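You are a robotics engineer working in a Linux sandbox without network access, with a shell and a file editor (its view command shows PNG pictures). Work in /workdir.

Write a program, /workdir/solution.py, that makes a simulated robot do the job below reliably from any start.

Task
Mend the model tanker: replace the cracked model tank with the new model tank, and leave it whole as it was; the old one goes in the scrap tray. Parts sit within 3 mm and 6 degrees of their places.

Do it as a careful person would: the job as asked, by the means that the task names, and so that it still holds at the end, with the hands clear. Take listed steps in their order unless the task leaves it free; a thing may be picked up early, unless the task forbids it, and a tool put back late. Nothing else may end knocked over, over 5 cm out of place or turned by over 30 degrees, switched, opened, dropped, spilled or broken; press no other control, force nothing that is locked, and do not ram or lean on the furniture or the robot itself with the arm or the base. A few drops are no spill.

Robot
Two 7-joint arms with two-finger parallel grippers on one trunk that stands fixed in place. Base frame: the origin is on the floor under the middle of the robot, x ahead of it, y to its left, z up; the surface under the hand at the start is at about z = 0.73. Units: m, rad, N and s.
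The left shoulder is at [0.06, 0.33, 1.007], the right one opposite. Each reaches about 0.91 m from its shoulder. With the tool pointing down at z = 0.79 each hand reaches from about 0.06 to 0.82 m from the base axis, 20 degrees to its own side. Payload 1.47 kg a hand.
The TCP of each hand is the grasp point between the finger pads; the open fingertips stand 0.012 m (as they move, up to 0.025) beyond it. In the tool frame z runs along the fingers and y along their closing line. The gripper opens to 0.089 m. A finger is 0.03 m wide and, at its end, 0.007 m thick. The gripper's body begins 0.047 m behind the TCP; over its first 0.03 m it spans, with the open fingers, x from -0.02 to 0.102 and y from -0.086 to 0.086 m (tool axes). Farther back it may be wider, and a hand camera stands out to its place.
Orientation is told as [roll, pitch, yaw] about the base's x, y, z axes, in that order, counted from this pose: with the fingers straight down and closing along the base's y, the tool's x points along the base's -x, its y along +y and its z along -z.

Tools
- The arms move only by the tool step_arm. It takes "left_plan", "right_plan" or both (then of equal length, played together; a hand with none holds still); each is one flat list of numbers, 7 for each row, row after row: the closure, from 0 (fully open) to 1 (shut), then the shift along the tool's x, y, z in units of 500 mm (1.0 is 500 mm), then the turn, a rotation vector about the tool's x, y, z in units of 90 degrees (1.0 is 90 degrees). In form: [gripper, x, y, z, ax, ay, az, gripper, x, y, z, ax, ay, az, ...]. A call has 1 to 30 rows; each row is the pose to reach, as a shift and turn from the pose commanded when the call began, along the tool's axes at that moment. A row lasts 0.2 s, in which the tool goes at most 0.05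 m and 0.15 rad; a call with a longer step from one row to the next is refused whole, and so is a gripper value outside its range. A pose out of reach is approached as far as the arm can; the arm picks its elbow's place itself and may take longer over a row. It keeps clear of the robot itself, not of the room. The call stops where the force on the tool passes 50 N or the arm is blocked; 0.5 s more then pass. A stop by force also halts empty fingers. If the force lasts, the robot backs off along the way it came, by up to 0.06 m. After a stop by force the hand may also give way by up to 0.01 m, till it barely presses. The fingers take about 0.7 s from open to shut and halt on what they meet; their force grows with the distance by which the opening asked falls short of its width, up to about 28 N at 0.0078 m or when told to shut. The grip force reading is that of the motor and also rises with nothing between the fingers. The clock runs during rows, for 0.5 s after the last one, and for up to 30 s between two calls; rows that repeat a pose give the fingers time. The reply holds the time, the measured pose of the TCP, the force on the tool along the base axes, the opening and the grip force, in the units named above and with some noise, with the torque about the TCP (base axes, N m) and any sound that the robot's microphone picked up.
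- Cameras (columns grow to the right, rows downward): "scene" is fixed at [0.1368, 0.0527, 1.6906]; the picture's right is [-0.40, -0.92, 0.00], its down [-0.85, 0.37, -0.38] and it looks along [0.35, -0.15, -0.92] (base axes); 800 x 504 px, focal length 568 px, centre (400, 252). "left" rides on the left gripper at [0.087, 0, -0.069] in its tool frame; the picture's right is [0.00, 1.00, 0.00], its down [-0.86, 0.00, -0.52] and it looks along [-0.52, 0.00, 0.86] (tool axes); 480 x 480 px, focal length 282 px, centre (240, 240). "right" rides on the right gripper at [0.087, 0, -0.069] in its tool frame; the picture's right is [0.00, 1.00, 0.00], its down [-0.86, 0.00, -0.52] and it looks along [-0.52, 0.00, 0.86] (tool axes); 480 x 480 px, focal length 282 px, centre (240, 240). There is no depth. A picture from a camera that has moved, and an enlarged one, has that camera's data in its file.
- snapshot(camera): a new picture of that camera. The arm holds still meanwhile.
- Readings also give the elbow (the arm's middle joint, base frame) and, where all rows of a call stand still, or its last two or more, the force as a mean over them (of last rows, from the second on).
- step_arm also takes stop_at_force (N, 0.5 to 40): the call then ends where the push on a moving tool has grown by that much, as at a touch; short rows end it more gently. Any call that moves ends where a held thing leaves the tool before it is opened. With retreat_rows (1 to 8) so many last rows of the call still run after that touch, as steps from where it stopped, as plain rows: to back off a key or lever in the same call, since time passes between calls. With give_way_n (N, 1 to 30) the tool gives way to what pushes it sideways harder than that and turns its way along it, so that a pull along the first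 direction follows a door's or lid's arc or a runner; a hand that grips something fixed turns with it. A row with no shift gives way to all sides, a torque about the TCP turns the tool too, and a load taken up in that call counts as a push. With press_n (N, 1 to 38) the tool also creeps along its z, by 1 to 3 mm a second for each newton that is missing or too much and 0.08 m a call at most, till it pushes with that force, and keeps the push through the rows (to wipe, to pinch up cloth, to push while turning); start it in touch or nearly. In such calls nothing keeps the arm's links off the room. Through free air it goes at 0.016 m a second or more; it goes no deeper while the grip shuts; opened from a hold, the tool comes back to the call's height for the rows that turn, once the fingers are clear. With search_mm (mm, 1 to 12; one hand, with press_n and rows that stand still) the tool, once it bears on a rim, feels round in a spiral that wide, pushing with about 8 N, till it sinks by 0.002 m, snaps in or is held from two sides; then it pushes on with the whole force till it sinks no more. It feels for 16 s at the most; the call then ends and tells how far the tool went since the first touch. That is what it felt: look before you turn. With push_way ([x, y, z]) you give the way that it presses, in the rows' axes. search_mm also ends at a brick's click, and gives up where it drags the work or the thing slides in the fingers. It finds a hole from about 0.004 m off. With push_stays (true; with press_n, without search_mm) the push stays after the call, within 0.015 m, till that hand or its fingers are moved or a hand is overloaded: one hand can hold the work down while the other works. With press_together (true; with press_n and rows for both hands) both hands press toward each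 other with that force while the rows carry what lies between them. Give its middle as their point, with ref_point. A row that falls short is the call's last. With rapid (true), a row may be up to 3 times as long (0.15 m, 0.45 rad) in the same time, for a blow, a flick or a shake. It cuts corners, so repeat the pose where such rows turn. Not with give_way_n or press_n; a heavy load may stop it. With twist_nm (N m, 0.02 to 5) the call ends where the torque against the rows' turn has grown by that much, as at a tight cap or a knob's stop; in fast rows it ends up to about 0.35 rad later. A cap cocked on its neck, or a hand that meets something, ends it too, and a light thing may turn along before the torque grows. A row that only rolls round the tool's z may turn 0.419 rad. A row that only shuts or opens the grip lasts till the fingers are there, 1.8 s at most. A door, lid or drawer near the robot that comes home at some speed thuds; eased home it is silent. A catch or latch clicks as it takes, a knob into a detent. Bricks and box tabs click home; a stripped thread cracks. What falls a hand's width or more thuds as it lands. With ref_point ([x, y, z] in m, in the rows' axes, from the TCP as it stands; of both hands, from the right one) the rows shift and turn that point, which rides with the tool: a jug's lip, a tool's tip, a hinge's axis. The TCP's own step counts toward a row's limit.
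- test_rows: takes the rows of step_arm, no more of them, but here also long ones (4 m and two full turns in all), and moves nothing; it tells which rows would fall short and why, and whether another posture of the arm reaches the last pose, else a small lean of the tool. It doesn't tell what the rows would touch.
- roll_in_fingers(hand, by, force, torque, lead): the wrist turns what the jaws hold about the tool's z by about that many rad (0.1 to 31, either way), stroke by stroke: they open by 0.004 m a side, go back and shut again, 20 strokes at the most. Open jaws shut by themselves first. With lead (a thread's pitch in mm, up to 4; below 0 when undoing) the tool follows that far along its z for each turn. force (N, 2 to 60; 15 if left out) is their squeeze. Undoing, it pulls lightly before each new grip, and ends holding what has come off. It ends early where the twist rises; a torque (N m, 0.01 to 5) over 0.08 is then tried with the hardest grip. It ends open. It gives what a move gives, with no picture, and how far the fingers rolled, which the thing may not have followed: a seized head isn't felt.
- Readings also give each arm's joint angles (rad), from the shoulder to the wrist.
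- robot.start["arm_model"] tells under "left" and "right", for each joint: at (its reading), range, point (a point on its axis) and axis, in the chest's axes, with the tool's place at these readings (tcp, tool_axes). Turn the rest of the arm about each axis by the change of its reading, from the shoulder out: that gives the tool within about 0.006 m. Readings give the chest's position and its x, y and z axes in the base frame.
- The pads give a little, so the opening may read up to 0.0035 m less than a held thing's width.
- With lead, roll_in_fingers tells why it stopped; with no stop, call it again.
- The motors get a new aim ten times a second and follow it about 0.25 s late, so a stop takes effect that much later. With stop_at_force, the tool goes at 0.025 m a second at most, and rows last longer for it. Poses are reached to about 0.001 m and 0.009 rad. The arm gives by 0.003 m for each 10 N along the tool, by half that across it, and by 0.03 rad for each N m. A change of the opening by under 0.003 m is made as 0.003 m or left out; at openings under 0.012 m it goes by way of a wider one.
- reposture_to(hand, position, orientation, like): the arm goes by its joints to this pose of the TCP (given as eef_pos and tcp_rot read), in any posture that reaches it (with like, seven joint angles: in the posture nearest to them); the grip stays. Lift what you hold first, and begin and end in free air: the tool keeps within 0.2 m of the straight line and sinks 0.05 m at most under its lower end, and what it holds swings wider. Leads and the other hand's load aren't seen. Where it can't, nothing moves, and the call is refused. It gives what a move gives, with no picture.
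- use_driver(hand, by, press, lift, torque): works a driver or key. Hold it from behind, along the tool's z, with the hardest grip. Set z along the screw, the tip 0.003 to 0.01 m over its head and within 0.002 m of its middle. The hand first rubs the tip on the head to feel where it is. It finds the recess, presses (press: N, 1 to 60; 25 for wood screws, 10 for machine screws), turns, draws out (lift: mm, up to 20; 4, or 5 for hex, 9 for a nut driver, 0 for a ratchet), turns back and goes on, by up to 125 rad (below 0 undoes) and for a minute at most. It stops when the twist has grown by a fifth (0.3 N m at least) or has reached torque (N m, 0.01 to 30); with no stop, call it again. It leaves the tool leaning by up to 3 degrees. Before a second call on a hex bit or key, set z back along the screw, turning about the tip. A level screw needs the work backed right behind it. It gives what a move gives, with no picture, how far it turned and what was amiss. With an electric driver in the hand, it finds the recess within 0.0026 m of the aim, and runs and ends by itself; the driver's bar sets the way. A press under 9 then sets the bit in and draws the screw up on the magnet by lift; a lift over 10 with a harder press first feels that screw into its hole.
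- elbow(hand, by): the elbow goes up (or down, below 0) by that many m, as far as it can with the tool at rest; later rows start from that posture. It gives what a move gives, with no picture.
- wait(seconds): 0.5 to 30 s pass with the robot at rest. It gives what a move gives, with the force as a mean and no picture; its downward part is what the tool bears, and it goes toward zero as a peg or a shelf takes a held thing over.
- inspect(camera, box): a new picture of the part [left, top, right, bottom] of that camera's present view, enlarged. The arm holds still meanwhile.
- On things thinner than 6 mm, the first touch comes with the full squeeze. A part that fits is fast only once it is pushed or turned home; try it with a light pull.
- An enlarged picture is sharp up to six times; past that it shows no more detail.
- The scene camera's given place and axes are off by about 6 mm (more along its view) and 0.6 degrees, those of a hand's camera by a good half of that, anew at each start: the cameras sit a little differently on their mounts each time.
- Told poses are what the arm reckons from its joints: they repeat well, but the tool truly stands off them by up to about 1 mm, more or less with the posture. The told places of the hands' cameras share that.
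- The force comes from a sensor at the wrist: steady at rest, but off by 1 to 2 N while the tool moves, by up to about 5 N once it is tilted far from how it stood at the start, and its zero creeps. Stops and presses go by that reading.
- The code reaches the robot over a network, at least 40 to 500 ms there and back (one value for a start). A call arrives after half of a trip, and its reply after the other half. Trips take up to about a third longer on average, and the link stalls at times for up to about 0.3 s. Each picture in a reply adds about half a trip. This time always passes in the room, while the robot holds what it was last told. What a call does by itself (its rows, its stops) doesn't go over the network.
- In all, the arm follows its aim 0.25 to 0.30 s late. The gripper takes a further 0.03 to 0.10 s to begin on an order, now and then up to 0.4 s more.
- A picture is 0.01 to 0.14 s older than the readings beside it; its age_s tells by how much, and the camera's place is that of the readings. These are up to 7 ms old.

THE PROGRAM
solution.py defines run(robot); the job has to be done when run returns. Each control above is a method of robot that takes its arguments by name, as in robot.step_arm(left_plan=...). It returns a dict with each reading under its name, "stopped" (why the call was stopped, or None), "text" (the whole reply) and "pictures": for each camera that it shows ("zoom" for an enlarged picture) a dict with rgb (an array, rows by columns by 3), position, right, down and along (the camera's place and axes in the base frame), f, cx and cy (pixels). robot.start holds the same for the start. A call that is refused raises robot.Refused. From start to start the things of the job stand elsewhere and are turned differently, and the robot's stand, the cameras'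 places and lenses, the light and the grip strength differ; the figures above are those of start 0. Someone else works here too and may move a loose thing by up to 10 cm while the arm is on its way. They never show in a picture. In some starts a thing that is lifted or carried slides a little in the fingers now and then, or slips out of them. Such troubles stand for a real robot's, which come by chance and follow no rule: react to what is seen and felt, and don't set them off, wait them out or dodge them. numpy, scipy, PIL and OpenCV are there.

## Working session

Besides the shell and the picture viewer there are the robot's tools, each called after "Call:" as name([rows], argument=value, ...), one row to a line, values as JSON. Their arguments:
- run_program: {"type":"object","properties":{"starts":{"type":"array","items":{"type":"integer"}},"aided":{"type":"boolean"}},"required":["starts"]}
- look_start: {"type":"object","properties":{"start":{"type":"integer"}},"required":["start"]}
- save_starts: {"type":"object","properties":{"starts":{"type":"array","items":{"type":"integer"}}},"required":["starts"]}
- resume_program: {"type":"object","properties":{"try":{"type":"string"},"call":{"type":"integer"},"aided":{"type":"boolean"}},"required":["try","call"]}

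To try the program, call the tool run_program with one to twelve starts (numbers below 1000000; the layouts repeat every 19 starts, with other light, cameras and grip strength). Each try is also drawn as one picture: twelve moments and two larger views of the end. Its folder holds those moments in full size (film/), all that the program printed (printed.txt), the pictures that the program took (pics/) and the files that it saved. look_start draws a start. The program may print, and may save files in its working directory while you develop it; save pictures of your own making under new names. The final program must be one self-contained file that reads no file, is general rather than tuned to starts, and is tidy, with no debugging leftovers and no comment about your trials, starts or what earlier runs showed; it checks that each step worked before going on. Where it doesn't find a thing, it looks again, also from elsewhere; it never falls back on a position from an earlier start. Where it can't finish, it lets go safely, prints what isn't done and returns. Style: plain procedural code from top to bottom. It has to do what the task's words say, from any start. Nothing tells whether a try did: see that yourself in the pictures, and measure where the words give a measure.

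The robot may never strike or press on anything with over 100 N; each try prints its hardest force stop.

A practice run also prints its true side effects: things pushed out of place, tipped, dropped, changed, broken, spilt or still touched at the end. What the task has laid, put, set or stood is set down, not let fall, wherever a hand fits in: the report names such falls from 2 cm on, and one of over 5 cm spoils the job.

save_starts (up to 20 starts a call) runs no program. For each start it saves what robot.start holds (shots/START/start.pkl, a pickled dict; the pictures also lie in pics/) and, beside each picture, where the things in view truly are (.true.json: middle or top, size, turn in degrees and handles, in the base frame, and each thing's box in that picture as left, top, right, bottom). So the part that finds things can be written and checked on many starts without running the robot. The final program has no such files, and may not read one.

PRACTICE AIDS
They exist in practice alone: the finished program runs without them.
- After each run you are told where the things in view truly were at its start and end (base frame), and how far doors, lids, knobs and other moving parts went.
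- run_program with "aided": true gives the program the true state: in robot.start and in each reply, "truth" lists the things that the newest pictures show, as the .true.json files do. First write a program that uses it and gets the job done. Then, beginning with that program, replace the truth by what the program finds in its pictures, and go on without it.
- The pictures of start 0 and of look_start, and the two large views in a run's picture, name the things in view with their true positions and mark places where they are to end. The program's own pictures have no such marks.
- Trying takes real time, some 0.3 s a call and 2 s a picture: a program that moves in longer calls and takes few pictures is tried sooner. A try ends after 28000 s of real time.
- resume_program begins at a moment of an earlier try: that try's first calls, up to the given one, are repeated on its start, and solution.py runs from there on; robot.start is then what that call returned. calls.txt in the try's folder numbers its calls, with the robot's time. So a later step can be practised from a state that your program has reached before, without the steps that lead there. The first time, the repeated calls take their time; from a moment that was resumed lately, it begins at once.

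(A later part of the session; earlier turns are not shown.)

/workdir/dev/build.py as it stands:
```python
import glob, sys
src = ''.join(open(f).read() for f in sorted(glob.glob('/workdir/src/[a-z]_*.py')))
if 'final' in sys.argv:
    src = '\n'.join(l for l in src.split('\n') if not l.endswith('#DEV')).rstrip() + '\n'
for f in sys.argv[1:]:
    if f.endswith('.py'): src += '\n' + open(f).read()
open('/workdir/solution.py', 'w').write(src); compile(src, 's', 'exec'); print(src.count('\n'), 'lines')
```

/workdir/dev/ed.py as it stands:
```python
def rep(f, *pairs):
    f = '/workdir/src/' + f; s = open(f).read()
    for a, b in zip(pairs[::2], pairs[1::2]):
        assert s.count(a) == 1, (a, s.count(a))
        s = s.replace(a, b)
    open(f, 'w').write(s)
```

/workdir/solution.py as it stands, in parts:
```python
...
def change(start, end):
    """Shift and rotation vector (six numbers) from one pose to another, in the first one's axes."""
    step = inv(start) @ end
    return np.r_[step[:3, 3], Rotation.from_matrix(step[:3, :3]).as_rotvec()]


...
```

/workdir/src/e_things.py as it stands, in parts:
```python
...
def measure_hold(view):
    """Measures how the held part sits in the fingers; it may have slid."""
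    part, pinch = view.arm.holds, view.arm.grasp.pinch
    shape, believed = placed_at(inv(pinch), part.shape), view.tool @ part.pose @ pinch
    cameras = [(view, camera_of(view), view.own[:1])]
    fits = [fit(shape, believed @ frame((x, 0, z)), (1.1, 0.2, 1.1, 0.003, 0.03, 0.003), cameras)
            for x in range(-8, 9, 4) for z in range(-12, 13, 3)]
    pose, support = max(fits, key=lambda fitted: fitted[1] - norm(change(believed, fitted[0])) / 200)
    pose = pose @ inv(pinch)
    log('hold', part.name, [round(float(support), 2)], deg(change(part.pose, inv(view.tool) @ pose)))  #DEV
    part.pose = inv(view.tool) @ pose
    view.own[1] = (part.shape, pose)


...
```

```bash
cd /workdir && sed -n 860,1300p solution.py
```

```text
def where(thing):
    return thing.pose if thing.on is None else where(thing.on) @ thing.pose


def put_on(thing, carrier, pose):
    thing.on, thing.pose = carrier, pose if carrier is None else inv(where(carrier)) @ pose


def homes(part):
    """The poses in which a part is at home: as it was, and end for end."""
    return [where(part.home) @ part.seat @ end for end in EITHER_END]


def is_home(part, shift, turn):
    return any(agree(home, where(part), shift, turn) for home in homes(part))


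def is_in_tray(job, tank, height=36):
    """Whether a tank's middle lies well inside the tray's rim and under this height, as it does on the tray's floor."""
    middle = apply(inv(where(job.tray)) @ where(tank), tank.bulk.mean(0))
    return all(abs(middle) < (55, 28, height))


def held(job, thing):
    return any(arm.holds is thing for arm in job.arms)


def other_arm(job, arm):
    return next(other for other in job.arms if other is not arm)


def riders(job, thing):
    """The parts that sit fast on a thing; only the chassis has any."""
    return [part for part in job.parts if part.found and part.on is thing is job.chassis]


def bodies(job, but=None):
    """Shapes and poses of all that stands in a known place, but for one thing and its riders."""
    left_out = [but] + riders(job, but) + [arm.holds for arm in job.arms]
    return [(thing.shape, where(thing)) for thing in job.things
            if thing.found and (thing.on or thing).pose is not None and thing not in left_out]


# ---------------------------------------------------------------------------
# Knowing where the things are
# ---------------------------------------------------------------------------

def cells_of(points):
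    cells = np.rint((points[..., :2] - GROUND[0, 0]) / CELL).astype(int)
    return tuple(np.moveaxis(np.clip(cells, 0, np.array(GROUND.shape[:2]) - 1), -1, 0))


def ground_near(points, margin):
    (top, bottom), (left, right) = cells_of(np.array([points.min(0) - margin, points.max(0) + margin]))
    return GROUND[top:bottom + 1, left:right + 1]


def lowest(thing, pose):
    return apply(pose, corners_of(thing.shape))[:, 2].min()


def grounded(job, thing, pose):
    """The pose let down, or raised, onto the board."""
    return raised(pose, job.level - lowest(thing, pose))


def rolled_over(tank, pose):
    """The poses in which a tank can lie at the place of this one, along the same line."""
    middle = tank.bulk.mean(0)
    line = frame(apply(pose, middle), (0, 0, np.arctan2(pose[1, 0], pose[0, 0])))
    rolls = [line @ frame(turn=(roll, 0, 0)) @ frame(-middle) for roll in (0, KEEL, -KEEL, QUARTER, -QUARTER, np.pi)]
    return [raised(rolled, lowest(tank, pose) - lowest(tank, rolled)) for rolled in rolls]


def expectation(job, thing):
    """The thing's believed pose, laid flat on the board if it nearly is so, and how far that may be off."""
    pose = where(thing) if thing.on else grounded(job, thing, squared(thing.pose))
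    if not agree(pose, where(thing), 4.5, 0.06):
        return where(thing), (2, 2, 2, 0.02, 0.02, 0.02)
    up = abs(pose[2, :3])
    return pose, np.r_[3 - 1.8 * up, 0.003 + 0.017 * up]


def judge(job, thing, guess, spread, views):
    """How well the thing fits the pictures near this guess, from 0 to 1, and its pose there.

    Its riders are fitted along with it. The tray's shiny rim shows no sharp edges.
    """
    shape = thing.shape + [solid(apply(part.pose, piece.points), piece.colour, piece.traced and part is not job.ladder)
                           for part in riders(job, thing) for piece in part.shape]
    cameras = [(view, camera_of(view), view.own + bodies(job, thing)) for view in views]
    pose, support = fit(shape, guess, spread, cameras, 1.2 if thing is job.tray else 0.3)
    like = likeness(shape, pose, cameras)
    return support * np.sqrt(max(like, 0)), pose


def likeliest_twin(thing, pose):
    """Of the poses that look the same, the one that is most upright and least turned from the believed one."""
    heading = np.zeros(3) if thing.pose is None else where(thing)[:3, 0]
    return max((pose @ twin for twin in thing.twins), key=lambda twin: 10 * twin[2, 2] + twin[:3, 0] @ heading)


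def upright_guesses(job, thing, views, anywhere=False):
    """Poses on the board at which the pictures show the thing's colours, and how far each may be off."""
    ground = ground_near(GROUND[job.board], 0) if anywhere else ground_near(where(thing)[None, :2, 3], 230)
    masks = [uncovered(view, view.own + bodies(job, thing)) for view in views]
    for pose in scan(thing.marks, views, masks, job.level, ground, 4):
        if job.board[cells_of(pose[:3, 3])]:
            yield likeliest_twin(thing, pose), (5, 4, 1.5, 0.003, 0.003, 0.04)
    if thing is job.tray and job.tanks[0].on is None:
        yield grounded(job, thing, rolled_over(job.tanks[0], job.tanks[0].pose)[0]), (10, 8, 1.5, 0.003, 0.003, 0.1)


def tumbled_guesses(job, part, views):
    """The same for a part that may lie any way up on or beside the board, or lean in its seat."""
    area = (abs(job.on_board + (30, 0)) < BOARD_SIZE / 2 + (100, 110)).all(2)
    images = [signs_of(part.shape[0].colour, view, bodies(job, part), area) for view in views]
    heights = cv2.erode(np.where(job.board, relief(job, part), TABLE), np.ones((5, 5), np.uint8))
    poses = []
    for pose in tumble_search(part.shape, views, images, GROUND[area], heights):
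        if len(poses) < 8 and not any(agree(pose @ twin, other, 6, 0.2) for other in poses for twin in part.twins):
            poses.append(pose)
    poses += [homes(part)[0] @ frame(turn=(0, lean, 0)) for lean in (0, -0.35, 0.35)]
    guesses = [(likeliest_twin(part, pose), (2, 2, 2, 0.06, 0.06, 0.06)) for pose in poses]
    return guesses + list(upright_guesses(job, part, views))


def mix_ups(job, thing, pose):
    """Poses that are easily taken for this one, each with a handicap: the ladder's
    a rung along, and those of a tank on the board when it is rolled over."""
    if thing is job.ladder:
        return [(pose @ frame((RUNG * rungs, 0, 0)), 0.02) for rungs in (-1, 1)]
    if thing not in job.tanks or abs(pose[2, 0]) > 0.1 or pose[2, 3] > job.level + 40:
        return []
    return [(rolled, 0.12 * (rolled[2, 2] < 0.9)) for rolled in rolled_over(thing, grounded(job, thing, pose))
            if not agree(pose, rolled, 20, 0.3)]


def is_other_strap(job, thing, pose):
    """Whether a strap that seems to be at this pose is the other one."""
    others = [strap for strap in job.straps if thing in job.straps and strap is not thing and strap.found]
    return any(agree(where(other) @ end, pose, 12, 0.4) for other in others for end in EITHER_END)


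def locate(job, thing, views, guesses, least=0.28):
    """Measures the thing where it is believed to be, or else at one of the guesses. Tells whether it is seen.

    If it fits fairly well where it is believed to be, only guesses near there count; if very well, none do.
    """
    best, pose, carrier = 0, None, thing.on
    if thing.pose is not None:
        best, pose = judge(job, thing, *expectation(job, thing), views)
    if best > 0.42:
        guesses = (each for each in guesses if norm((each[0] - where(thing))[:3, 3]) < 40)
    for guess, spread in guesses if best < 0.65 else ():
        for _ in range(2):
            score, guess = judge(job, thing, guess, spread, views)
            if score > max(best + 0.03, 0.36) and not is_other_strap(job, thing, guess):
                best, pose, carrier = score, guess, None
    for guess, handicap in mix_ups(job, thing, pose) if best > 0 else ():
        score, guess = judge(job, thing, guess, (1, 2, 2, 0.02, 0.02, 0.02), views)
        if score - handicap > best:
            best, pose = score - handicap, guess
    if best < least:
        return False
    put_on(thing, carrier, pose)
    thing.found, thing.placed = True, thing.placed and carrier is not None
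    if thing is job.chassis:
        job.level += (pose[2, 3] - job.level) / 4
    return True


def measure_hold(view):
    """Measures how the held part sits in the fingers; it may have slid."""
    part, pinch = view.arm.holds, view.arm.grasp.pinch
    shape, believed = placed_at(inv(pinch), part.shape), view.tool @ part.pose @ pinch
    cameras = [(view, camera_of(view), view.own[:1])]
    fits = [fit(shape, believed @ frame((x, 0, z)), (1.1, 0.2, 1.1, 0.003, 0.03, 0.003), cameras)
            for x in range(-8, 9, 4) for z in range(-12, 13, 3)]
    pose, support = max(fits, key=lambda fitted: fitted[1] - norm(change(believed, fitted[0])) / 200)
    pose = pose @ inv(pinch)
    part.pose = inv(view.tool) @ pose
    view.own[1] = (part.shape, pose)


def look(job, arm):
    view = snapshot(job.robot, arm)
    sort_colours(view, job.level)
    if arm.holds:
        measure_hold(view)
    return view


def map_board(job, views):
    """Notes which cells of the ground belong to the board, and on which of them nothing unknown stands."""
    masks = [uncovered(view, view.own + bodies(job)) for view in views]
    job.free = ground_map(views, masks, 'board', GROUND, job.level) > 0.5
    options = []
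    for yaw in np.radians(np.arange(-20, 21)):
        axes = frame(turn=(0, 0, yaw))[:2, :2]
        pattern = (abs((GROUND - GROUND.mean((0, 1))) @ axes) < BOARD_SIZE / 2).all(2).astype(np.float32)
        shares = cv2.filter2D(job.free.astype(np.float32), -1, pattern / pattern.sum(), borderType=cv2.BORDER_CONSTANT)
        options.append((shares.max(), GROUND.reshape(-1, 2)[shares.argmax()], axes))
    share, middle, axes = max(options, key=lambda option: option[0])
    if share < 0.3:
        raise RuntimeError('the board is not to be seen')
    job.on_board = (GROUND - middle) @ axes
    job.board = (abs(job.on_board) < BOARD_SIZE / 2).all(2)
    job.free = job.board & (job.free | (cv2.dilate(relief(job), np.ones((7, 7), np.uint8)) > job.level + 1))
    for arm in job.arms:
        arm.outmost = arm.side * middle[1] + BOARD_SIZE[1] / 2 + 40


# ---------------------------------------------------------------------------
# Choosing the hand, the grasp and the place
# ---------------------------------------------------------------------------

HOVER = 60
STEEP = -0.55
REST = {'left': hand_pose((330, 400, 1057), 0), 'right': hand_pose((500, -310, 1060), -0.8)}


def relief(job, but=None):
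    """The height of what stands on each cell of the ground, but for one thing.

    The leaflet and other things stand behind the board, and there may be walls beyond its ends.
    If that thing has strayed off the board, the ground as far as where it lies counts as open.
    """
    heights = np.full(GROUND.shape[:2], job.level, np.float32)
    if job.board is not None:
        beyond = abs(job.on_board) - BOARD_SIZE / 2
        heights[beyond.max(2) > 8] -= BOARD
        beyond[..., 0] = job.on_board[..., 0] - BOARD_SIZE[0] / 2
        strayed = beyond[cells_of(where(but)[:3, 3])] if but else 0
        open_to = np.maximum((35, 100), np.add(strayed, (22, 100)))
        heights += np.clip((beyond - open_to).max(2) * 3, 0, 260)
    for shape, pose in bodies(job, but):
        for part in shape:
            corners = apply(pose, part.points)
            hull = cv2.convexHull(np.c_[cells_of(corners)[::-1]].astype(np.int32))
            top = cv2.fillConvexPoly(np.full_like(heights, TABLE - 20), hull, corners[:, 2].max())
            heights = np.maximum(heights, top)
    return heights


def clearance(tools, points, heights):
    points = apply_each(tools, points)
    return (points[..., 2] - heights[cells_of(points)]).min(-1)


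def efforts(arm, tools, points, heights):
    """How awkward it is for the arm to work at each of these poses, with the other one at rest; inf if it can't."""
    reach = np.maximum(stretch(arm, raised(tools, HOVER)), stretch(arm, withdrawn(tools, HOVER)))
    hand, wrist = arm.side * tools[:, 1, 3], arm.side * wrist_of(tools)[:, 1]
    inmost = 200 + min(arm.side * pose[1, 3] for pose in REST.values())
    able = ((reach > 300) & (reach < REACH) & (abs(wrist_turn(arm, tools)) < 2.6) & (tools[:, 2, 2] < STEEP)
            & (np.minimum(hand, wrist) > inmost) & (wrist < np.maximum(arm.outmost, hand + 20)))
    able[able] = clearance(tools[able], points[able] if points.ndim == 3 else points, heights) > 0.5
    return np.where(able, (np.maximum(abs(reach - 480) - 110, 0) / 30) ** 2 + (1 - tools[:, 2, 2] ** 2) * 12, np.inf)


def fingertips_on(point, tool):
    """The tool, turned as it is, with the lowest edge of its shut fingertips on this point."""
    tip = apply(tool, np.array([-14.5 * np.clip(tool[2, 0] / 0.06, -1, 1), 0, tip_depth(0)]))
    return frame(point - tip) @ tool


def hold_down_pose(job, helper, strap, pulling, heights):
    """The cost and the pose of the helper's bearing on the cab, the tank or the rear locker,
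    near a strap but clear of the other hand, which is pulling at this pose."""
    chassis, points = where(job.chassis), gripper_points(0)
    other_hand = cKDTree(apply(pulling, gripper_points(70)))
    outward = np.sign(chassis[1, 0] * helper.side)
    tools, costs = [], []
    for x, z in ((-88, 97.2), (-36, 94), (36, 94), (78, 85.4)):
        apart = (x - strap.seat[0, 3]) * outward
        for turn, lean in itertools.product((-0.6, -0.3, 0, 0.3, 0.6), (0.4, 0.6)) if apart > 0 else ():
            turned = hand_pose((0, 0, 0), np.arctan2(*chassis[1::-1, 0] * outward) + turn, -lean)
            tools.append(fingertips_on(apply(chassis, np.array([x, 0, z])), turned))
            gap = min(other_hand.query(apply(raised(tools[-1], up), points))[0].min() for up in (0, 30))
            costs.append(abs(turn) + 150 / gap + apart / 6 if gap > 15 else np.inf)
    costs += efforts(helper, raised(np.array(tools), 9), points, heights)
    return costs.min(), tools[costs.argmin()]


def finger_zone(part, margin):
    half = part.bulk[:, 1].max() + margin
    return lattice((-17, 17), (-half, half), (0, 0), CELL)


def room_in(free):
    """For each cell of the ground, how far it is to one that isn't free."""
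    return cv2.distanceTransform(free.astype(np.uint8), cv2.DIST_L2, 3) * CELL


def distrust(job, tools):
    """The cost of these poses of the tool for lying near ones at which a step has failed."""
    failed = sum(norm((tools - tool)[:, :3] * (1, 1, 1, 0.03), axis=(1, 2)) < 1 for tool in job.failures)
    return 8 * failed ** 2


def plan_push(job, part):
    """The arm, and the poses of its shut fingertips before and after the push that gets a part most room."""
    with_it, without, points = relief(job), relief(job, part), gripper_points(0)
    room = room_in(job.board & (without < job.level + 1))
    skin = apply(where(part), skin_of(part.shape)[0])
    middle, starts, ends, gains = skin.mean(0), [], [], []
    for way in disc(1, 0):
        lane = skin[abs(np.cross(skin - middle, way)[:, 2]) < 16]
        rear = middle + way * ((lane - middle) @ way).min()
        track = [cells_of(skin + way * length) for length in (0, 12, 24, 36)]
        overlaps = [np.mean(without[cells] > job.level + 1) for cells in track]
        bumps = max(overlaps) > overlaps[0] + 0.03
        gain = -np.inf if bumps else np.mean([np.sqrt(room[cells]) for cells in track[1:]])
        for gap, depth, turn, lean in itertools.product((14, 24), (2, 14), np.arange(4) * QUARTER, (0, -0.5)):
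            turned = hand_pose((0, 0, 0), np.arctan2(way[1], way[0]) + turn, lean)
            starts.append(fingertips_on(rear - way * gap - (0, 0, depth), turned))
            ends.append(frame(way * (gap + 28)) @ starts[-1])
            gains.append(10 * gain + depth / 10 - gap / 10)
    starts, ends = np.array(starts), np.array(ends)
    costs = np.array([efforts(arm, starts, points, with_it) + efforts(arm, ends, points, without) for arm in job.arms])
    costs += distrust(job, starts) - np.array(gains)
    if part.on is not None or costs.min() == np.inf:
        raise RuntimeError(f'no hand can get at the {part.name}')
    row, column = np.unravel_index(costs.argmin(), costs.shape)
    return job.arms[row], starts[column], ends[column]


def free_spots(job, part):
    """Poses in which a part could stand on the board, in order of their cost: for not being
    upright, for the lack of room around them and for the way there."""
    free = job.free & (relief(job, part) < job.level + 1)
    bare = room_in(free)
    for other in job.parts:
        if other is not part and other.found and other.on is None:
            free[cells_of(apply(other.pose, finger_zone(other, 35)))] = False
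    room = room_in(free)
    places = GROUND[::6, ::6][bare[::6, ::6] > 24]
    ways = norm(places - where(part)[:2, 3], axis=1)
    heading = np.arctan2(*where(job.chassis)[1::-1, 0])
    spots = []
    for (stance, cost), yaw in itertools.product(part.stances, heading + np.arange(8) * np.pi / 4):
        pose = grounded(job, part, frame(turn=(0, 0, yaw)) @ frame(turn=stance))
        body, fingers = (cells_of(places[:, None] + apply(pose, points)[:, :2])
                         for points in (part.bulk, finger_zone(part, 12)))
        gaps = np.minimum(room[body].min(1), room[fingers].min(1))
        costs = cost + 40 / np.clip(gaps, 1, 50) + ways / 300
        spots += [(costs[index], frame((*places[index], 0)) @ pose) for index in np.flatnonzero(bare[body].all(1))]
    return sorted(spots, key=lambda spot: spot[0])


def plan(job, part, go_home):
    """The arm, the grasp and the goal of a part's next move, and what the goal lies on; None if no hand can do it.

    A part that is to go home goes by way of the board if no single grasp takes it there.
    Costs are kept in tables with a row for each arm and a column for each grasp.
    """
    heights, here = relief(job, part), where(part)
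    tools, proper, plain = map(np.array, zip(*[(grasp.tool, grasp.proper, grasp.cost) for grasp in part.grasps]))
    points = np.array([gripper_points(grasp.opening) for grasp in part.grasps])

    def costs_at(pose, so_far):
        costs = np.broadcast_to(so_far, (2, len(tools))).astype(float)
        for arm, row in zip(job.arms, costs):
            left = np.isfinite(row)
            row[left] += efforts(arm, pose @ tools[left], points[left], heights)
        return costs + distrust(job, pose @ tools)

    if held(job, part):
        in_use = [[arm.holds is part and arm.grasp is grasp for grasp in part.grasps] for arm in job.arms]
        taking = np.where(in_use, 0, np.inf)
    else:
        taking = costs_at(here, plain + [[0.4 * arm.resting] for arm in job.arms])
    if part in job.straps and not held(job, part) and is_home(part, 8, 0.2):
        taking[:, ~proper | (plain > 0)] = np.inf
        for row, column in np.argwhere(np.isfinite(taking)):
            bracing = hold_down_pose(job, job.arms[1 - row], part, here @ tools[column], heights)[0]
            taking[row, column] += min(bracing / 10, 30)
    if part.home is job.tray:
        goals = [goal for home in homes(part) for goal in rolled_over(part, home)]
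        homing = [costs_at(goal, 8 * (goal[2, 2] < 0.9)) for goal in goals]
    else:
        goals, end_for_end = homes(part), 0 if part in job.tanks else 8
        homing = [costs_at(goal, np.where(proper, extra, np.inf)) for goal, extra in zip(goals, (0, end_for_end))]
    options = [(taking + costs, goal, part.home) for costs, goal in zip(homing, goals) if go_home]
    best = min([costs.min() for costs, _, _ in options], default=np.inf)
    if best > (1000 if held(job, part) else 12):
        onward = plain + np.min(homing, axis=0)
        again = onward.min() + 30
        if go_home and again == np.inf:
            raise RuntimeError(f'no hand can reach the place of the {part.name}')
        for stance, cost in part.stances:
            stood = grounded(job, part, frame(turn=stance)) @ tools
            able = (stood[:, 2, 2] < STEEP) & (apply_each(stood, points)[..., 2].min(1) > job.level + 0.5)
            onward = np.minimum(onward, np.where(able, again + plain + 1.5 * cost, np.inf))
        for extra, spot in free_spots(job, part):
            if taking.min() + extra + 5 >= best:
                break
            costs = costs_at(spot, taking + extra + 5)
            if costs.min() < best:
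                options.append((costs + min(costs_at(spot, onward).min(), 150), spot, None))
                best = min(best, options[-1][0].min())
    if best == np.inf:
        return None
    costs, goal, carrier = min(options, key=lambda option: option[0].min())
    row, column = np.unravel_index(costs.argmin(), costs.shape)
    return job.arms[row], part.grasps[column], goal, carrier


# ---------------------------------------------------------------------------
# Moving about and looking
# ---------------------------------------------------------------------------

def travel(job, arm, target):
    """Goes to the target, rising first as far as is needed to pass over everything."""
    heights = cv2.dilate(relief(job), np.ones((5, 5), np.uint8))
    points = gripper_points(max(arm.opening, arm.asked))
    if arm.holds:
        points = np.vstack([points, apply(arm.holds.pose, arm.holds.bulk)])
    way = [arm.aim] + poses_between(arm, arm.aim, target, 8)
    lacks = [(12 - clearance(pose, points, heights), pose[2, 3]) for pose in way]
    level = max([height + lack for lack, height in lacks if lack > 0], default=0)
    corners = [drawn_in(arm, raised(pose, level - pose[2, 3])) for pose in (arm.aim, target) if pose[2, 3] < level]
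    move(job.robot, arm, *corners, target, pace=30 if arm.holds else 40)


def rest(job, arm):
    if not arm.resting:
        if arm.aim[2, 3] < job.level + 195:
            travel(job, arm, drawn_in(arm, raised(arm.aim, job.level + 200 - arm.aim[2, 3])))
        go_by_joints(job.robot, arm, REST[arm.name])
        arm.resting = True


def take_turn(job, arm):
    """Clears the way for an empty hand, and straightens its arm if that has become twisted."""
    rest(job, other_arm(job, arm))
    if abs(arm.twist) > 0.5:
        rest(job, arm)
```

```bash
cd /workdir && sed -n 1300,1740p solution.py
```

```text
def go_to_look(job, arm, pose):
    travel(job, arm, drawn_in(arm, pose))
    if arm.asked < FULLY_OPEN:
        set_opening(job.robot, arm, FULLY_OPEN)


def look_around(job, place):
    """Four views of a place from four sides, from over the board and not so near that the elbow swings out."""
    board = GROUND[job.board & (GROUND[..., 0] > 420)]
    middle = np.r_[board[norm(board - place, axis=1).argmin()], job.level + 180]
    arm = max(job.arms, key=lambda arm: arm.side * middle[1])
    take_turn(job, arm)
    views = []
    for turn in (-2.35, -0.8, 0.8, 2.35):
        go_to_look(job, arm, hand_pose(middle, bearing(arm, hand_pose(middle, 0)) + turn))
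        views.append(look(job, arm))
    return views


def hunt(job, part, wide_views):
    """Looks for a part that may lie any way up: where it was last known to be, then where it seems to be."""
    place = where(part)[:2, 3]
    for _ in range(3):
        views = look_around(job, place) + wide_views
        guesses = tumbled_guesses(job, part, views)
        found = locate(job, part, views, guesses)
        last, place = place, (where(part) if found else guesses[0][0])[:2, 3]
        if norm(place - last) < 60:
            break
    return found


def may_stay_in_tray(job, tank):
    """A tank that has fallen into the tray, or leans on its rim, is set down afresh if that can be done."""
    if is_in_tray(job, tank) and not tank.fallen:
        return True
    return is_in_tray(job, tank, 65) and (job.surveys > 5 or plan(job, tank, go_home=True) is None)


def survey(job):
    """Looks over the whole board with both cameras, each time from another place, and finds all loose things."""
    ahead, height = ((560, 1080), (530, 1040), (600, 1010))[job.surveys % 3]
    middle = 0 if job.board is None else GROUND[job.board][:, 1].mean()
    job.surveys += 1
    for arm in sorted(job.arms, key=lambda arm: arm.resting):
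        rest(job, arm)
        go_to_look(job, arm, hand_pose((ahead, middle + 230 * arm.side, height), -arm.side * QUARTER, 0.54))
        if arm.mount is None:
            calibrate(job.robot, arm)
    views = [look(job, arm) for arm in job.arms]
    map_board(job, views)
    for thing in job.things:
        lost = thing in job.parts and thing.pose is not None and not thing.found
        if not lost and (thing.on in (None, job.tray) or thing is job.ladder and job.chassis.found):
            thing.found = locate(job, thing, views, upright_guesses(job, thing, views, anywhere=True))
    if all(thing.found and not thing.fallen for thing in job.things) and job.ladder.on is not job.chassis:
        for part in riders(job, job.chassis):
            part.found = locate(job, part, views, [], least=0.45)
    for part in job.parts:
        if not part.found and part.pose is not None and job.chassis.found:
            part.found = hunt(job, part, views)
            part.fallen = part.on is None
        if part.placed and part.home is job.chassis:
            part.placed = is_home(part, 5, 0.1)
    map_board(job, views)
    missing = [thing.name for thing in job.things if not thing.found]
    if missing:
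        raise RuntimeError('not found: ' + ', '.join(missing))
    if may_stay_in_tray(job, job.tanks[0]):
        put_on(job.tanks[0], job.tray, where(job.tanks[0]))
        job.tanks[0].placed = True


def find(job, arm, thing):
    """Measures a thing, and what it is on, from where the hand is, or else from higher up."""
    for attempt in range(2):
        if attempt:
            move(job.robot, arm, drawn_in(arm, raised(arm.aim, 20)), drawn_in(arm, raised(arm.aim, 70)))
        views = [look(job, arm)]
        if all(locate(job, each, views, upright_guesses(job, each, views)) for each in (thing.on, thing) if each):
            return
    thing.found = thing not in job.parts
    raise RuntimeError(f'the {thing.name} is not where it was')


# ---------------------------------------------------------------------------
# Pressing with the fingertips
# ---------------------------------------------------------------------------

def touch(job, arm, tool):
    """Lowers the shut fingertips until they touch, at about this pose. Gives the pose there."""
    arm.asked = 0
    move(job.robot, arm, raised(tool, 30), pace=8)
    move(job.robot, arm, raised(tool, 10), pace=8)
    arm.tare = arm.force
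    touched = move(job.robot, arm, raised(tool, -7), pace=1.5, stop_at_force=3)
    if not touched:
        raise RuntimeError('the fingertips found nothing to press on')
    return arm.pose


def bear_down(job, arm, contact, push):
    """Presses with this force, or until a catch snaps. The fingertips neither slide nor drag anything along.

    The arm gives so much that rows cannot ask for its full force; the last of it is asked for as a force.
    """
    sounds, tip = len(job.heard), np.array([0, 0, tip_depth(0)])
    for _ in range(30):
        load, depth = arm.force - arm.tare, contact[2, 3] - arm.aim[2, 3]
        if load[2] > push or 'snap' in job.heard[sounds:]:
            return
        if depth > 29:
            play(job.robot, arm, [arm.aim] * 5, press_n=push, push_way=(-arm.aim[2, :3]).tolist())
            arm.aim = raised(arm.aim, depth - min(depth * push / max(load[2], 1), 45))
            return
        drift = apply(arm.pose, tip) - apply(contact, tip)
        step = np.r_[np.clip(0.3 * load[:2] - drift[:2], -1.5, 1.5), -np.clip(0.6 * (push - load[2]), 1, 3)]
        play(job.robot, arm, [frame(step) @ arm.aim] * 2)


def lift_off(job, arm, contact):
    move(job.robot, arm, contact, raised(contact, 12), pace=3)
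    move(job.robot, arm, raised(arm.aim, 25), pace=8)
    arm.aim = arm.pose


def press_home(job, arm, strap):
    """Presses on a strap, ever harder, until it snaps in."""
    contact = touch(job, arm, fingertips_on(apply(where(strap), np.array([0, 0, 52.9])), arm.aim))
    bear_down(job, arm, contact, 38)
    lift_off(job, arm, contact)
    set_opening(job.robot, arm, FULLY_OPEN)


def push_out(job, part):
    """Pushes a fallen part that is too hemmed in to be taken a little way into the open."""
    arm, start, end = plan_push(job, part)
    take_turn(job, arm)
    arm.asked = 0
    travel(job, arm, raised(start, HOVER))
    if move(job.robot, arm, start, pace=4, stop_at_force=3):
        job.failures.append(start)
    else:
        move(job.robot, arm, end, pace=3, stop_at_force=7)
        part.pose = frame((arm.pose - start)[:3, 3] * 0.8) @ part.pose
    move(job.robot, arm, raised(arm.aim, HOVER), pace=8)
    part.found = hunt(job, part, [])
    if not part.found:
        raise RuntimeError(f'the {part.name} is not to be seen after the push')


# ---------------------------------------------------------------------------
# Taking a part
# ---------------------------------------------------------------------------

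def let_go(job, arm, carrier):
    """Opens the fingers and draws them up. In the tray they open only a little, or they could wedge in it."""
    part, arm.holds = arm.holds, None
    put_on(part, carrier, where(part))
    set_opening(job.robot, arm, arm.grasp.width + 6 if carrier is job.tray else arm.grasp.opening)
    move(job.robot, arm, withdrawn(arm.aim, HOVER), pace=20)


def comes_free(job, arm, tool, heights):
    """Draws the held part up to these heights. If something heavy hangs on it, it is let down again."""
    for height in heights:
        move(job.robot, arm, raised(tool, height), pace=1.5)
    if arm.force[2] > arm.tare[2] - 2.5:
        return True
    move(job.robot, arm, tool, pace=1.5)
    return False


def unclip(job, arm, tool):
    """Pulls the held strap out of its catch. If that lifts the chassis, the other hand holds it down."""
    if comes_free(job, arm, tool, [4.5]) and comes_free(job, arm, tool, [9]):
        return
    helper = other_arm(job, arm)
    cost, brace = hold_down_pose(job, helper, arm.holds, tool, relief(job))
    if cost == np.inf:
        raise RuntimeError('no hand can hold the chassis down')
    helper.asked, aside = 0, frame((0, 60 * helper.side, 50)) @ brace
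    travel(job, helper, aside)
    contact = touch(job, helper, brace)
    for push, height in ((20, 14), (35, 25)):
        bear_down(job, helper, contact, push)
        free = comes_free(job, arm, tool, [6, 10, height])
        if free:
            break
    lift_off(job, helper, contact)
    move(job.robot, helper, aside)
    rest(job, helper)
    if not free:
        raise RuntimeError(f'the {arm.holds.name} does not come out of its catch')


def reach_for(job, part, go_home):
    """Brings a hand above a part, wherever it has got to, in the grasp that suits its next move."""
    for _ in range(5):
        choice = plan(job, part, go_home)
        if choice is None:
            push_out(job, part)
            continue
        arm, grasp = choice[:2]
        take_turn(job, arm)
        believed = where(part)
        arm.grasp, arm.asked = grasp, grasp.opening
        travel(job, arm, withdrawn(believed @ grasp.tool, HOVER))
        start = arm.aim
        find(job, arm, part)
        if agree(believed, where(part), 5, 0.08) and agree(start, arm.aim, 10, 0.1):
            return arm
    raise RuntimeError(f'the {part.name} does not keep its place')


def pick_up(job, part, go_home):
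    """Takes a part and lifts it clear. Until that has worked, the tool's pose counts as a failure."""
    robot, arm = job.robot, reach_for(job, part, go_home)
    tool = where(part) @ arm.grasp.tool
    job.failures.append(tool)
    move(robot, arm, withdrawn(tool, HOVER - 15))
    if move(robot, arm, tool, pace=5, stop_at_force=4) and arm.pose[2, 3] > tool[2, 3] + 3:
        raise RuntimeError(f'the fingers met something above the {part.name}')
    arm.tare = arm.force
    set_opening(robot, arm, 0)
    if abs(arm.opening - arm.grasp.width) > 3:
        set_opening(robot, arm, arm.grasp.opening)
        part.found = False
        raise RuntimeError(f'the fingers did not close on the {part.name}')
    clipped, carrier = part in job.straps and is_home(part, 8, 0.2), part.on
    put_on(part, arm, where(part))
    part.pose = frame((0, -(part.pose @ arm.grasp.pinch)[1, 3], 0)) @ part.pose
    arm.holds, part.placed, part.fallen = part, False, False
    try:
        if clipped:
            unclip(job, arm, tool)
        elif not comes_free(job, arm, tool, [9]):
            raise RuntimeError(f'something hangs on the {part.name}')
    except RuntimeError:
        if arm.holds:
            let_go(job, arm, carrier)
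        raise
    move(robot, arm, raised(tool, HOVER), pace=12)
    look(job, arm)
    job.failures.pop()


# ---------------------------------------------------------------------------
# Putting a part down
# ---------------------------------------------------------------------------

RIM = 6.0
SIDE_STEPS = [(0, 0), (0, 0.6), (0, -0.6), (1, 1.1), (-1, -1.1), (-1.5, 0.3), (1.5, -0.3), (0, 1.7), (0, -1.7)]


def stand(job, arm, goal):
    """Lowers the held part until it stands at the goal."""
    tool = goal @ inv(arm.holds.pose)
    touched = move(job.robot, arm, raised(tool, HOVER - 10), raised(tool, 5), pace=5, stop_at_force=3)
    touched = touched or move(job.robot, arm, raised(tool, -12), pace=1.2, stop_at_force=2.5)
    if not touched or arm.pose[2, 3] > tool[2, 3] + (9 if arm.holds is job.ladder else 4):
        raise RuntimeError(f'the {arm.holds.name} found no firm place to stand')


def enter(job, arm, seat, side_step):
    """Leads the held part into its seat on the chassis. Tells whether it went in.

    Its foot goes in aslant, a corner first and well inside the rim; that corner then
    moves up against the rim, which lines the two up, and the part comes upright.
    """
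    robot, part, chassis = job.robot, arm.holds, job.chassis

    def tool(signs, out, height, roll, pitch):
        corner = np.r_[np.multiply(part.peg, signs), 0]
        shift = corner + np.sign(corner) * out + (*side_step, height)
        turn = (-signs[1] * part.slant[0] * roll, signs[0] * part.slant[1] * pitch, 0)
        return where(chassis) @ seat @ frame(shift, turn) @ frame(-corner) @ inv(part.pose)

    def height(signs):
        return apply(inv(where(chassis) @ seat) @ where(part), np.r_[np.multiply(part.peg, signs), 0])[2]

    corners = list(itertools.product((-1, 1), repeat=2))
    slanted = np.array([tool(signs, 0, RIM, 1, 1) for signs in corners])
    costs = efforts(arm, slanted, gripper_points(arm.grasp.opening), relief(job))
    signs = corners[np.lexsort([stretch(arm, slanted), costs])[0]]
    move(robot, arm, tool(signs, -2, RIM + 4, 1, 1), pace=4)
    believed, views = where(chassis), [look(job, arm)]
    locate(job, chassis, views, upright_guesses(job, chassis, views))
    if not agree(believed, where(chassis), 4, 0.05):
        raise RuntimeError('the chassis has moved')
    move(robot, arm, tool(signs, -2, RIM + 2, 1, 1), pace=2)
    move(robot, arm, tool(signs, -2, RIM - 2.3, 1, 1), pace=1, stop_at_force=2.5)
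    depth = height(signs)
    move(robot, arm, tool(signs, 1.5, depth, 1, 1), pace=1)
    move(robot, arm, tool(signs, 1.5, depth - 0.3, 0, 1), tool(signs, 1.2, depth - 0.6, 0, 0), pace=2)
    touched = move(robot, arm, tool(signs, 0.8, -9, 0, 0), pace=1, stop_at_force=4)
    if not touched:
        raise RuntimeError(f'the {part.name} found nothing to sit on')
    return height((0, 0)) < 2.8


def fit_in(job, arm, goal):
    """Puts the held part into its seat on the chassis, feeling for it from side to side."""
    seat = inv(where(job.chassis)) @ goal
    above = raised(goal, RIM + 5) @ inv(arm.holds.pose)
    move(job.robot, arm, raised(above, arm.aim[2, 3] - above[2, 3] - 4))
    if move(job.robot, arm, above, pace=5, stop_at_force=6):
        raise RuntimeError(f'the {arm.holds.name} met something above its seat')
    for side_step in SIDE_STEPS:
        if enter(job, arm, seat, side_step):
            return
        move(job.robot, arm, raised(arm.aim, 6), pace=2)
    raise RuntimeError(f'the {arm.holds.name} does not go into its seat')


def carry(job, arm, go_home):
    """Carries the held part to above its goal, wherever that has got to. Gives the goal and what it lies on."""
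    part = arm.holds
    for _ in range(5):
        choice = plan(job, part, go_home)
        if choice is None:
            raise RuntimeError(f'there is no place for the {part.name}')
        goal, carrier = choice[2:]
        travel(job, arm, raised(goal, HOVER) @ inv(part.pose))
        if carrier is None:
            look(job, arm)
            return goal, carrier
        believed = where(carrier)
        find(job, arm, carrier)
        goal = where(carrier) @ inv(believed) @ goal
        if agree(raised(goal, HOVER), where(part), 10, 0.1):
            return goal, carrier
    raise RuntimeError(f'the {carrier.name} does not keep its place')


def set_down(job, arm, go_home):
    """Puts the held part at its goal and looks whether it is where it should be."""
    part = arm.holds
    goal, carrier = carry(job, arm, go_home)
    job.failures.append(goal @ arm.grasp.tool)
    job.heard.clear()
    if carrier is job.chassis:
        fit_in(job, arm, goal)
    else:
        stand(job, arm, goal)
    let_go(job, arm, carrier)
    clips = carrier is job.chassis and part in job.straps
    if clips and job.heard[-1:] != ['snap']:
        press_home(job, arm, part)
    find(job, arm, part)
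    if clips and job.heard[-1:] != ['snap']:
        raise RuntimeError(f'the {part.name} has not snapped in')
    if carrier and not (is_home(part, 2.5, 0.06) if carrier is job.chassis else is_in_tray(job, part)):
        raise RuntimeError(f'the {part.name} does not sit in its place')
    part.placed = carrier is not None
    job.failures.pop()


# ---------------------------------------------------------------------------
# The job
# ---------------------------------------------------------------------------

def next_move(job):
    """The part to move next and whether it is to go home or aside; None when all are in place.

    The parts go home in their order, and before each, whatever is above it on the chassis comes off.
    A part that has fallen, or doesn't stand upright yet, is seen to first.
    """
    due = next((part for part in job.parts if not part.placed), None)
    if due is None:
        return None
    above = [part for part in job.parts[job.parts.index(due) + 1:]
             if part.on is job.chassis and job.chassis in (due.on, due.home)
             and not (part in job.straps and due in job.straps)]
    astray = [part for part in job.parts if part.on is None and (part.fallen or part.pose[2, 2] < 0.995)]
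    part = (astray + above[::-1] + [due])[0]
    return part, part is due and not above


def shed(job, arm):
    """Lowers the held part, however it hangs, until it touches something, and lets go."""
    part = arm.holds
    move(job.robot, arm, raised(arm.aim, TABLE - arm.aim[2, 3]), pace=3, stop_at_force=3)
    let_go(job, arm, None)
    part.found = False


def clear_hands(job):
    """Draws the hands up from the work and stands on the board what they hold, unless something heavy hangs on it."""
    for arm in job.arms:
        for by in (20, HOVER - 20) if arm.aim[2, 3] < job.level + 160 else ():
            move(job.robot, arm, drawn_in(arm, withdrawn(arm.aim, by)), pace=5)
            if arm.holds and arm.force[2] < arm.tare[2] - 4:
                shed(job, arm)
    for arm in job.arms:
        if arm.holds:
            rest(job, other_arm(job, arm))
            if arm.opening > arm.grasp.width - 6:
                set_down(job, arm, go_home=False)
            else:
                carry(job, arm, go_home=False)
                shed(job, arm)


def give_up(job):
    """Lays down what is still held, and takes the hands away."""
    for arm in job.arms:
        if arm.holds:
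            shed(job, arm)
        rest(job, arm)


def run(robot):
    """Moves part after part. After any trouble, and at the end, the whole board is looked over afresh."""
    job = new_job(robot)
    for _ in range(14):
        try:
            clear_hands(job)
            survey(job)
            if next_move(job) is None:
                print('The tanker is mended.')
                return
            for part, go_home in itertools.islice(iter(lambda: next_move(job), None), 16):
                pick_up(job, part, go_home)
                set_down(job, part.on, go_home)
        except (RuntimeError, robot.Refused) as trouble:
            print('Trouble:', trouble)
    try:
        give_up(job)
    except (RuntimeError, robot.Refused) as trouble:
        print('Trouble:', trouble)
    missing = [part.name for part in job.parts if not (part.placed and part.found)]
    print('Not in place: ' + ', '.join(missing) if missing else 'All parts were put in place, but not checked again.')
```

```bash
cd /workdir && sed -n 272,285p src/e_things.py && python - <<'E'
exec(open('dev/ed.py').read())
s=open('src/e_things.py').read()
old="""    pose, support = max(fits, key=lambda fitted: fitted[1] - norm(change(believed, fitted[0])) / 200)
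    pose = pose @ inv(pinch)
"""
new="""    pose = max(fits, key=lambda fitted: fitted[1] - norm(change(believed, fitted[0])) / 200)[0] @ inv(pinch)
"""
assert old in s
s=s.replace(old,new).replace("log('hold', part.name, [round(float(support), 2)], deg(","log('hold', part.name, [0], deg(")
open('src/e_things.py','w').write(s)
E
python dev/build.py final && awk 'length>120' solution.py | wc -l && grep -n "truth\|open(\|DEV\|log(" solution.py; (python -m pyflakes solution.py 2>&1 | head); md5sum solution.py
```

```text
def measure_hold(view):
    """Measures how the held part sits in the fingers; it may have slid."""
    part, pinch = view.arm.holds, view.arm.grasp.pinch
    shape, believed = placed_at(inv(pinch), part.shape), view.tool @ part.pose @ pinch
    cameras = [(view, camera_of(view), view.own[:1])]
    fits = [fit(shape, believed @ frame((x, 0, z)), (1.1, 0.2, 1.1, 0.003, 0.03, 0.003), cameras)
            for x in range(-8, 9, 4) for z in range(-12, 13, 3)]
    pose, support = max(fits, key=lambda fitted: fitted[1] - norm(change(believed, fitted[0])) / 200)
    pose = pose @ inv(pinch)
    log('hold', part.name, [round(float(support), 2)], deg(change(part.pose, inv(view.tool) @ pose)))  #DEV
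    part.pose = inv(view.tool) @ pose
    view.own[1] = (part.shape, pose)


1733 lines
0
388:    logs = np.log(cv2.GaussianBlur(view.rgb, (0, 0), 1.0) + 6)
python3.13: No module named pyflakes
3a9fdb91eb6840f9810532f299160c4a  solution.py
```

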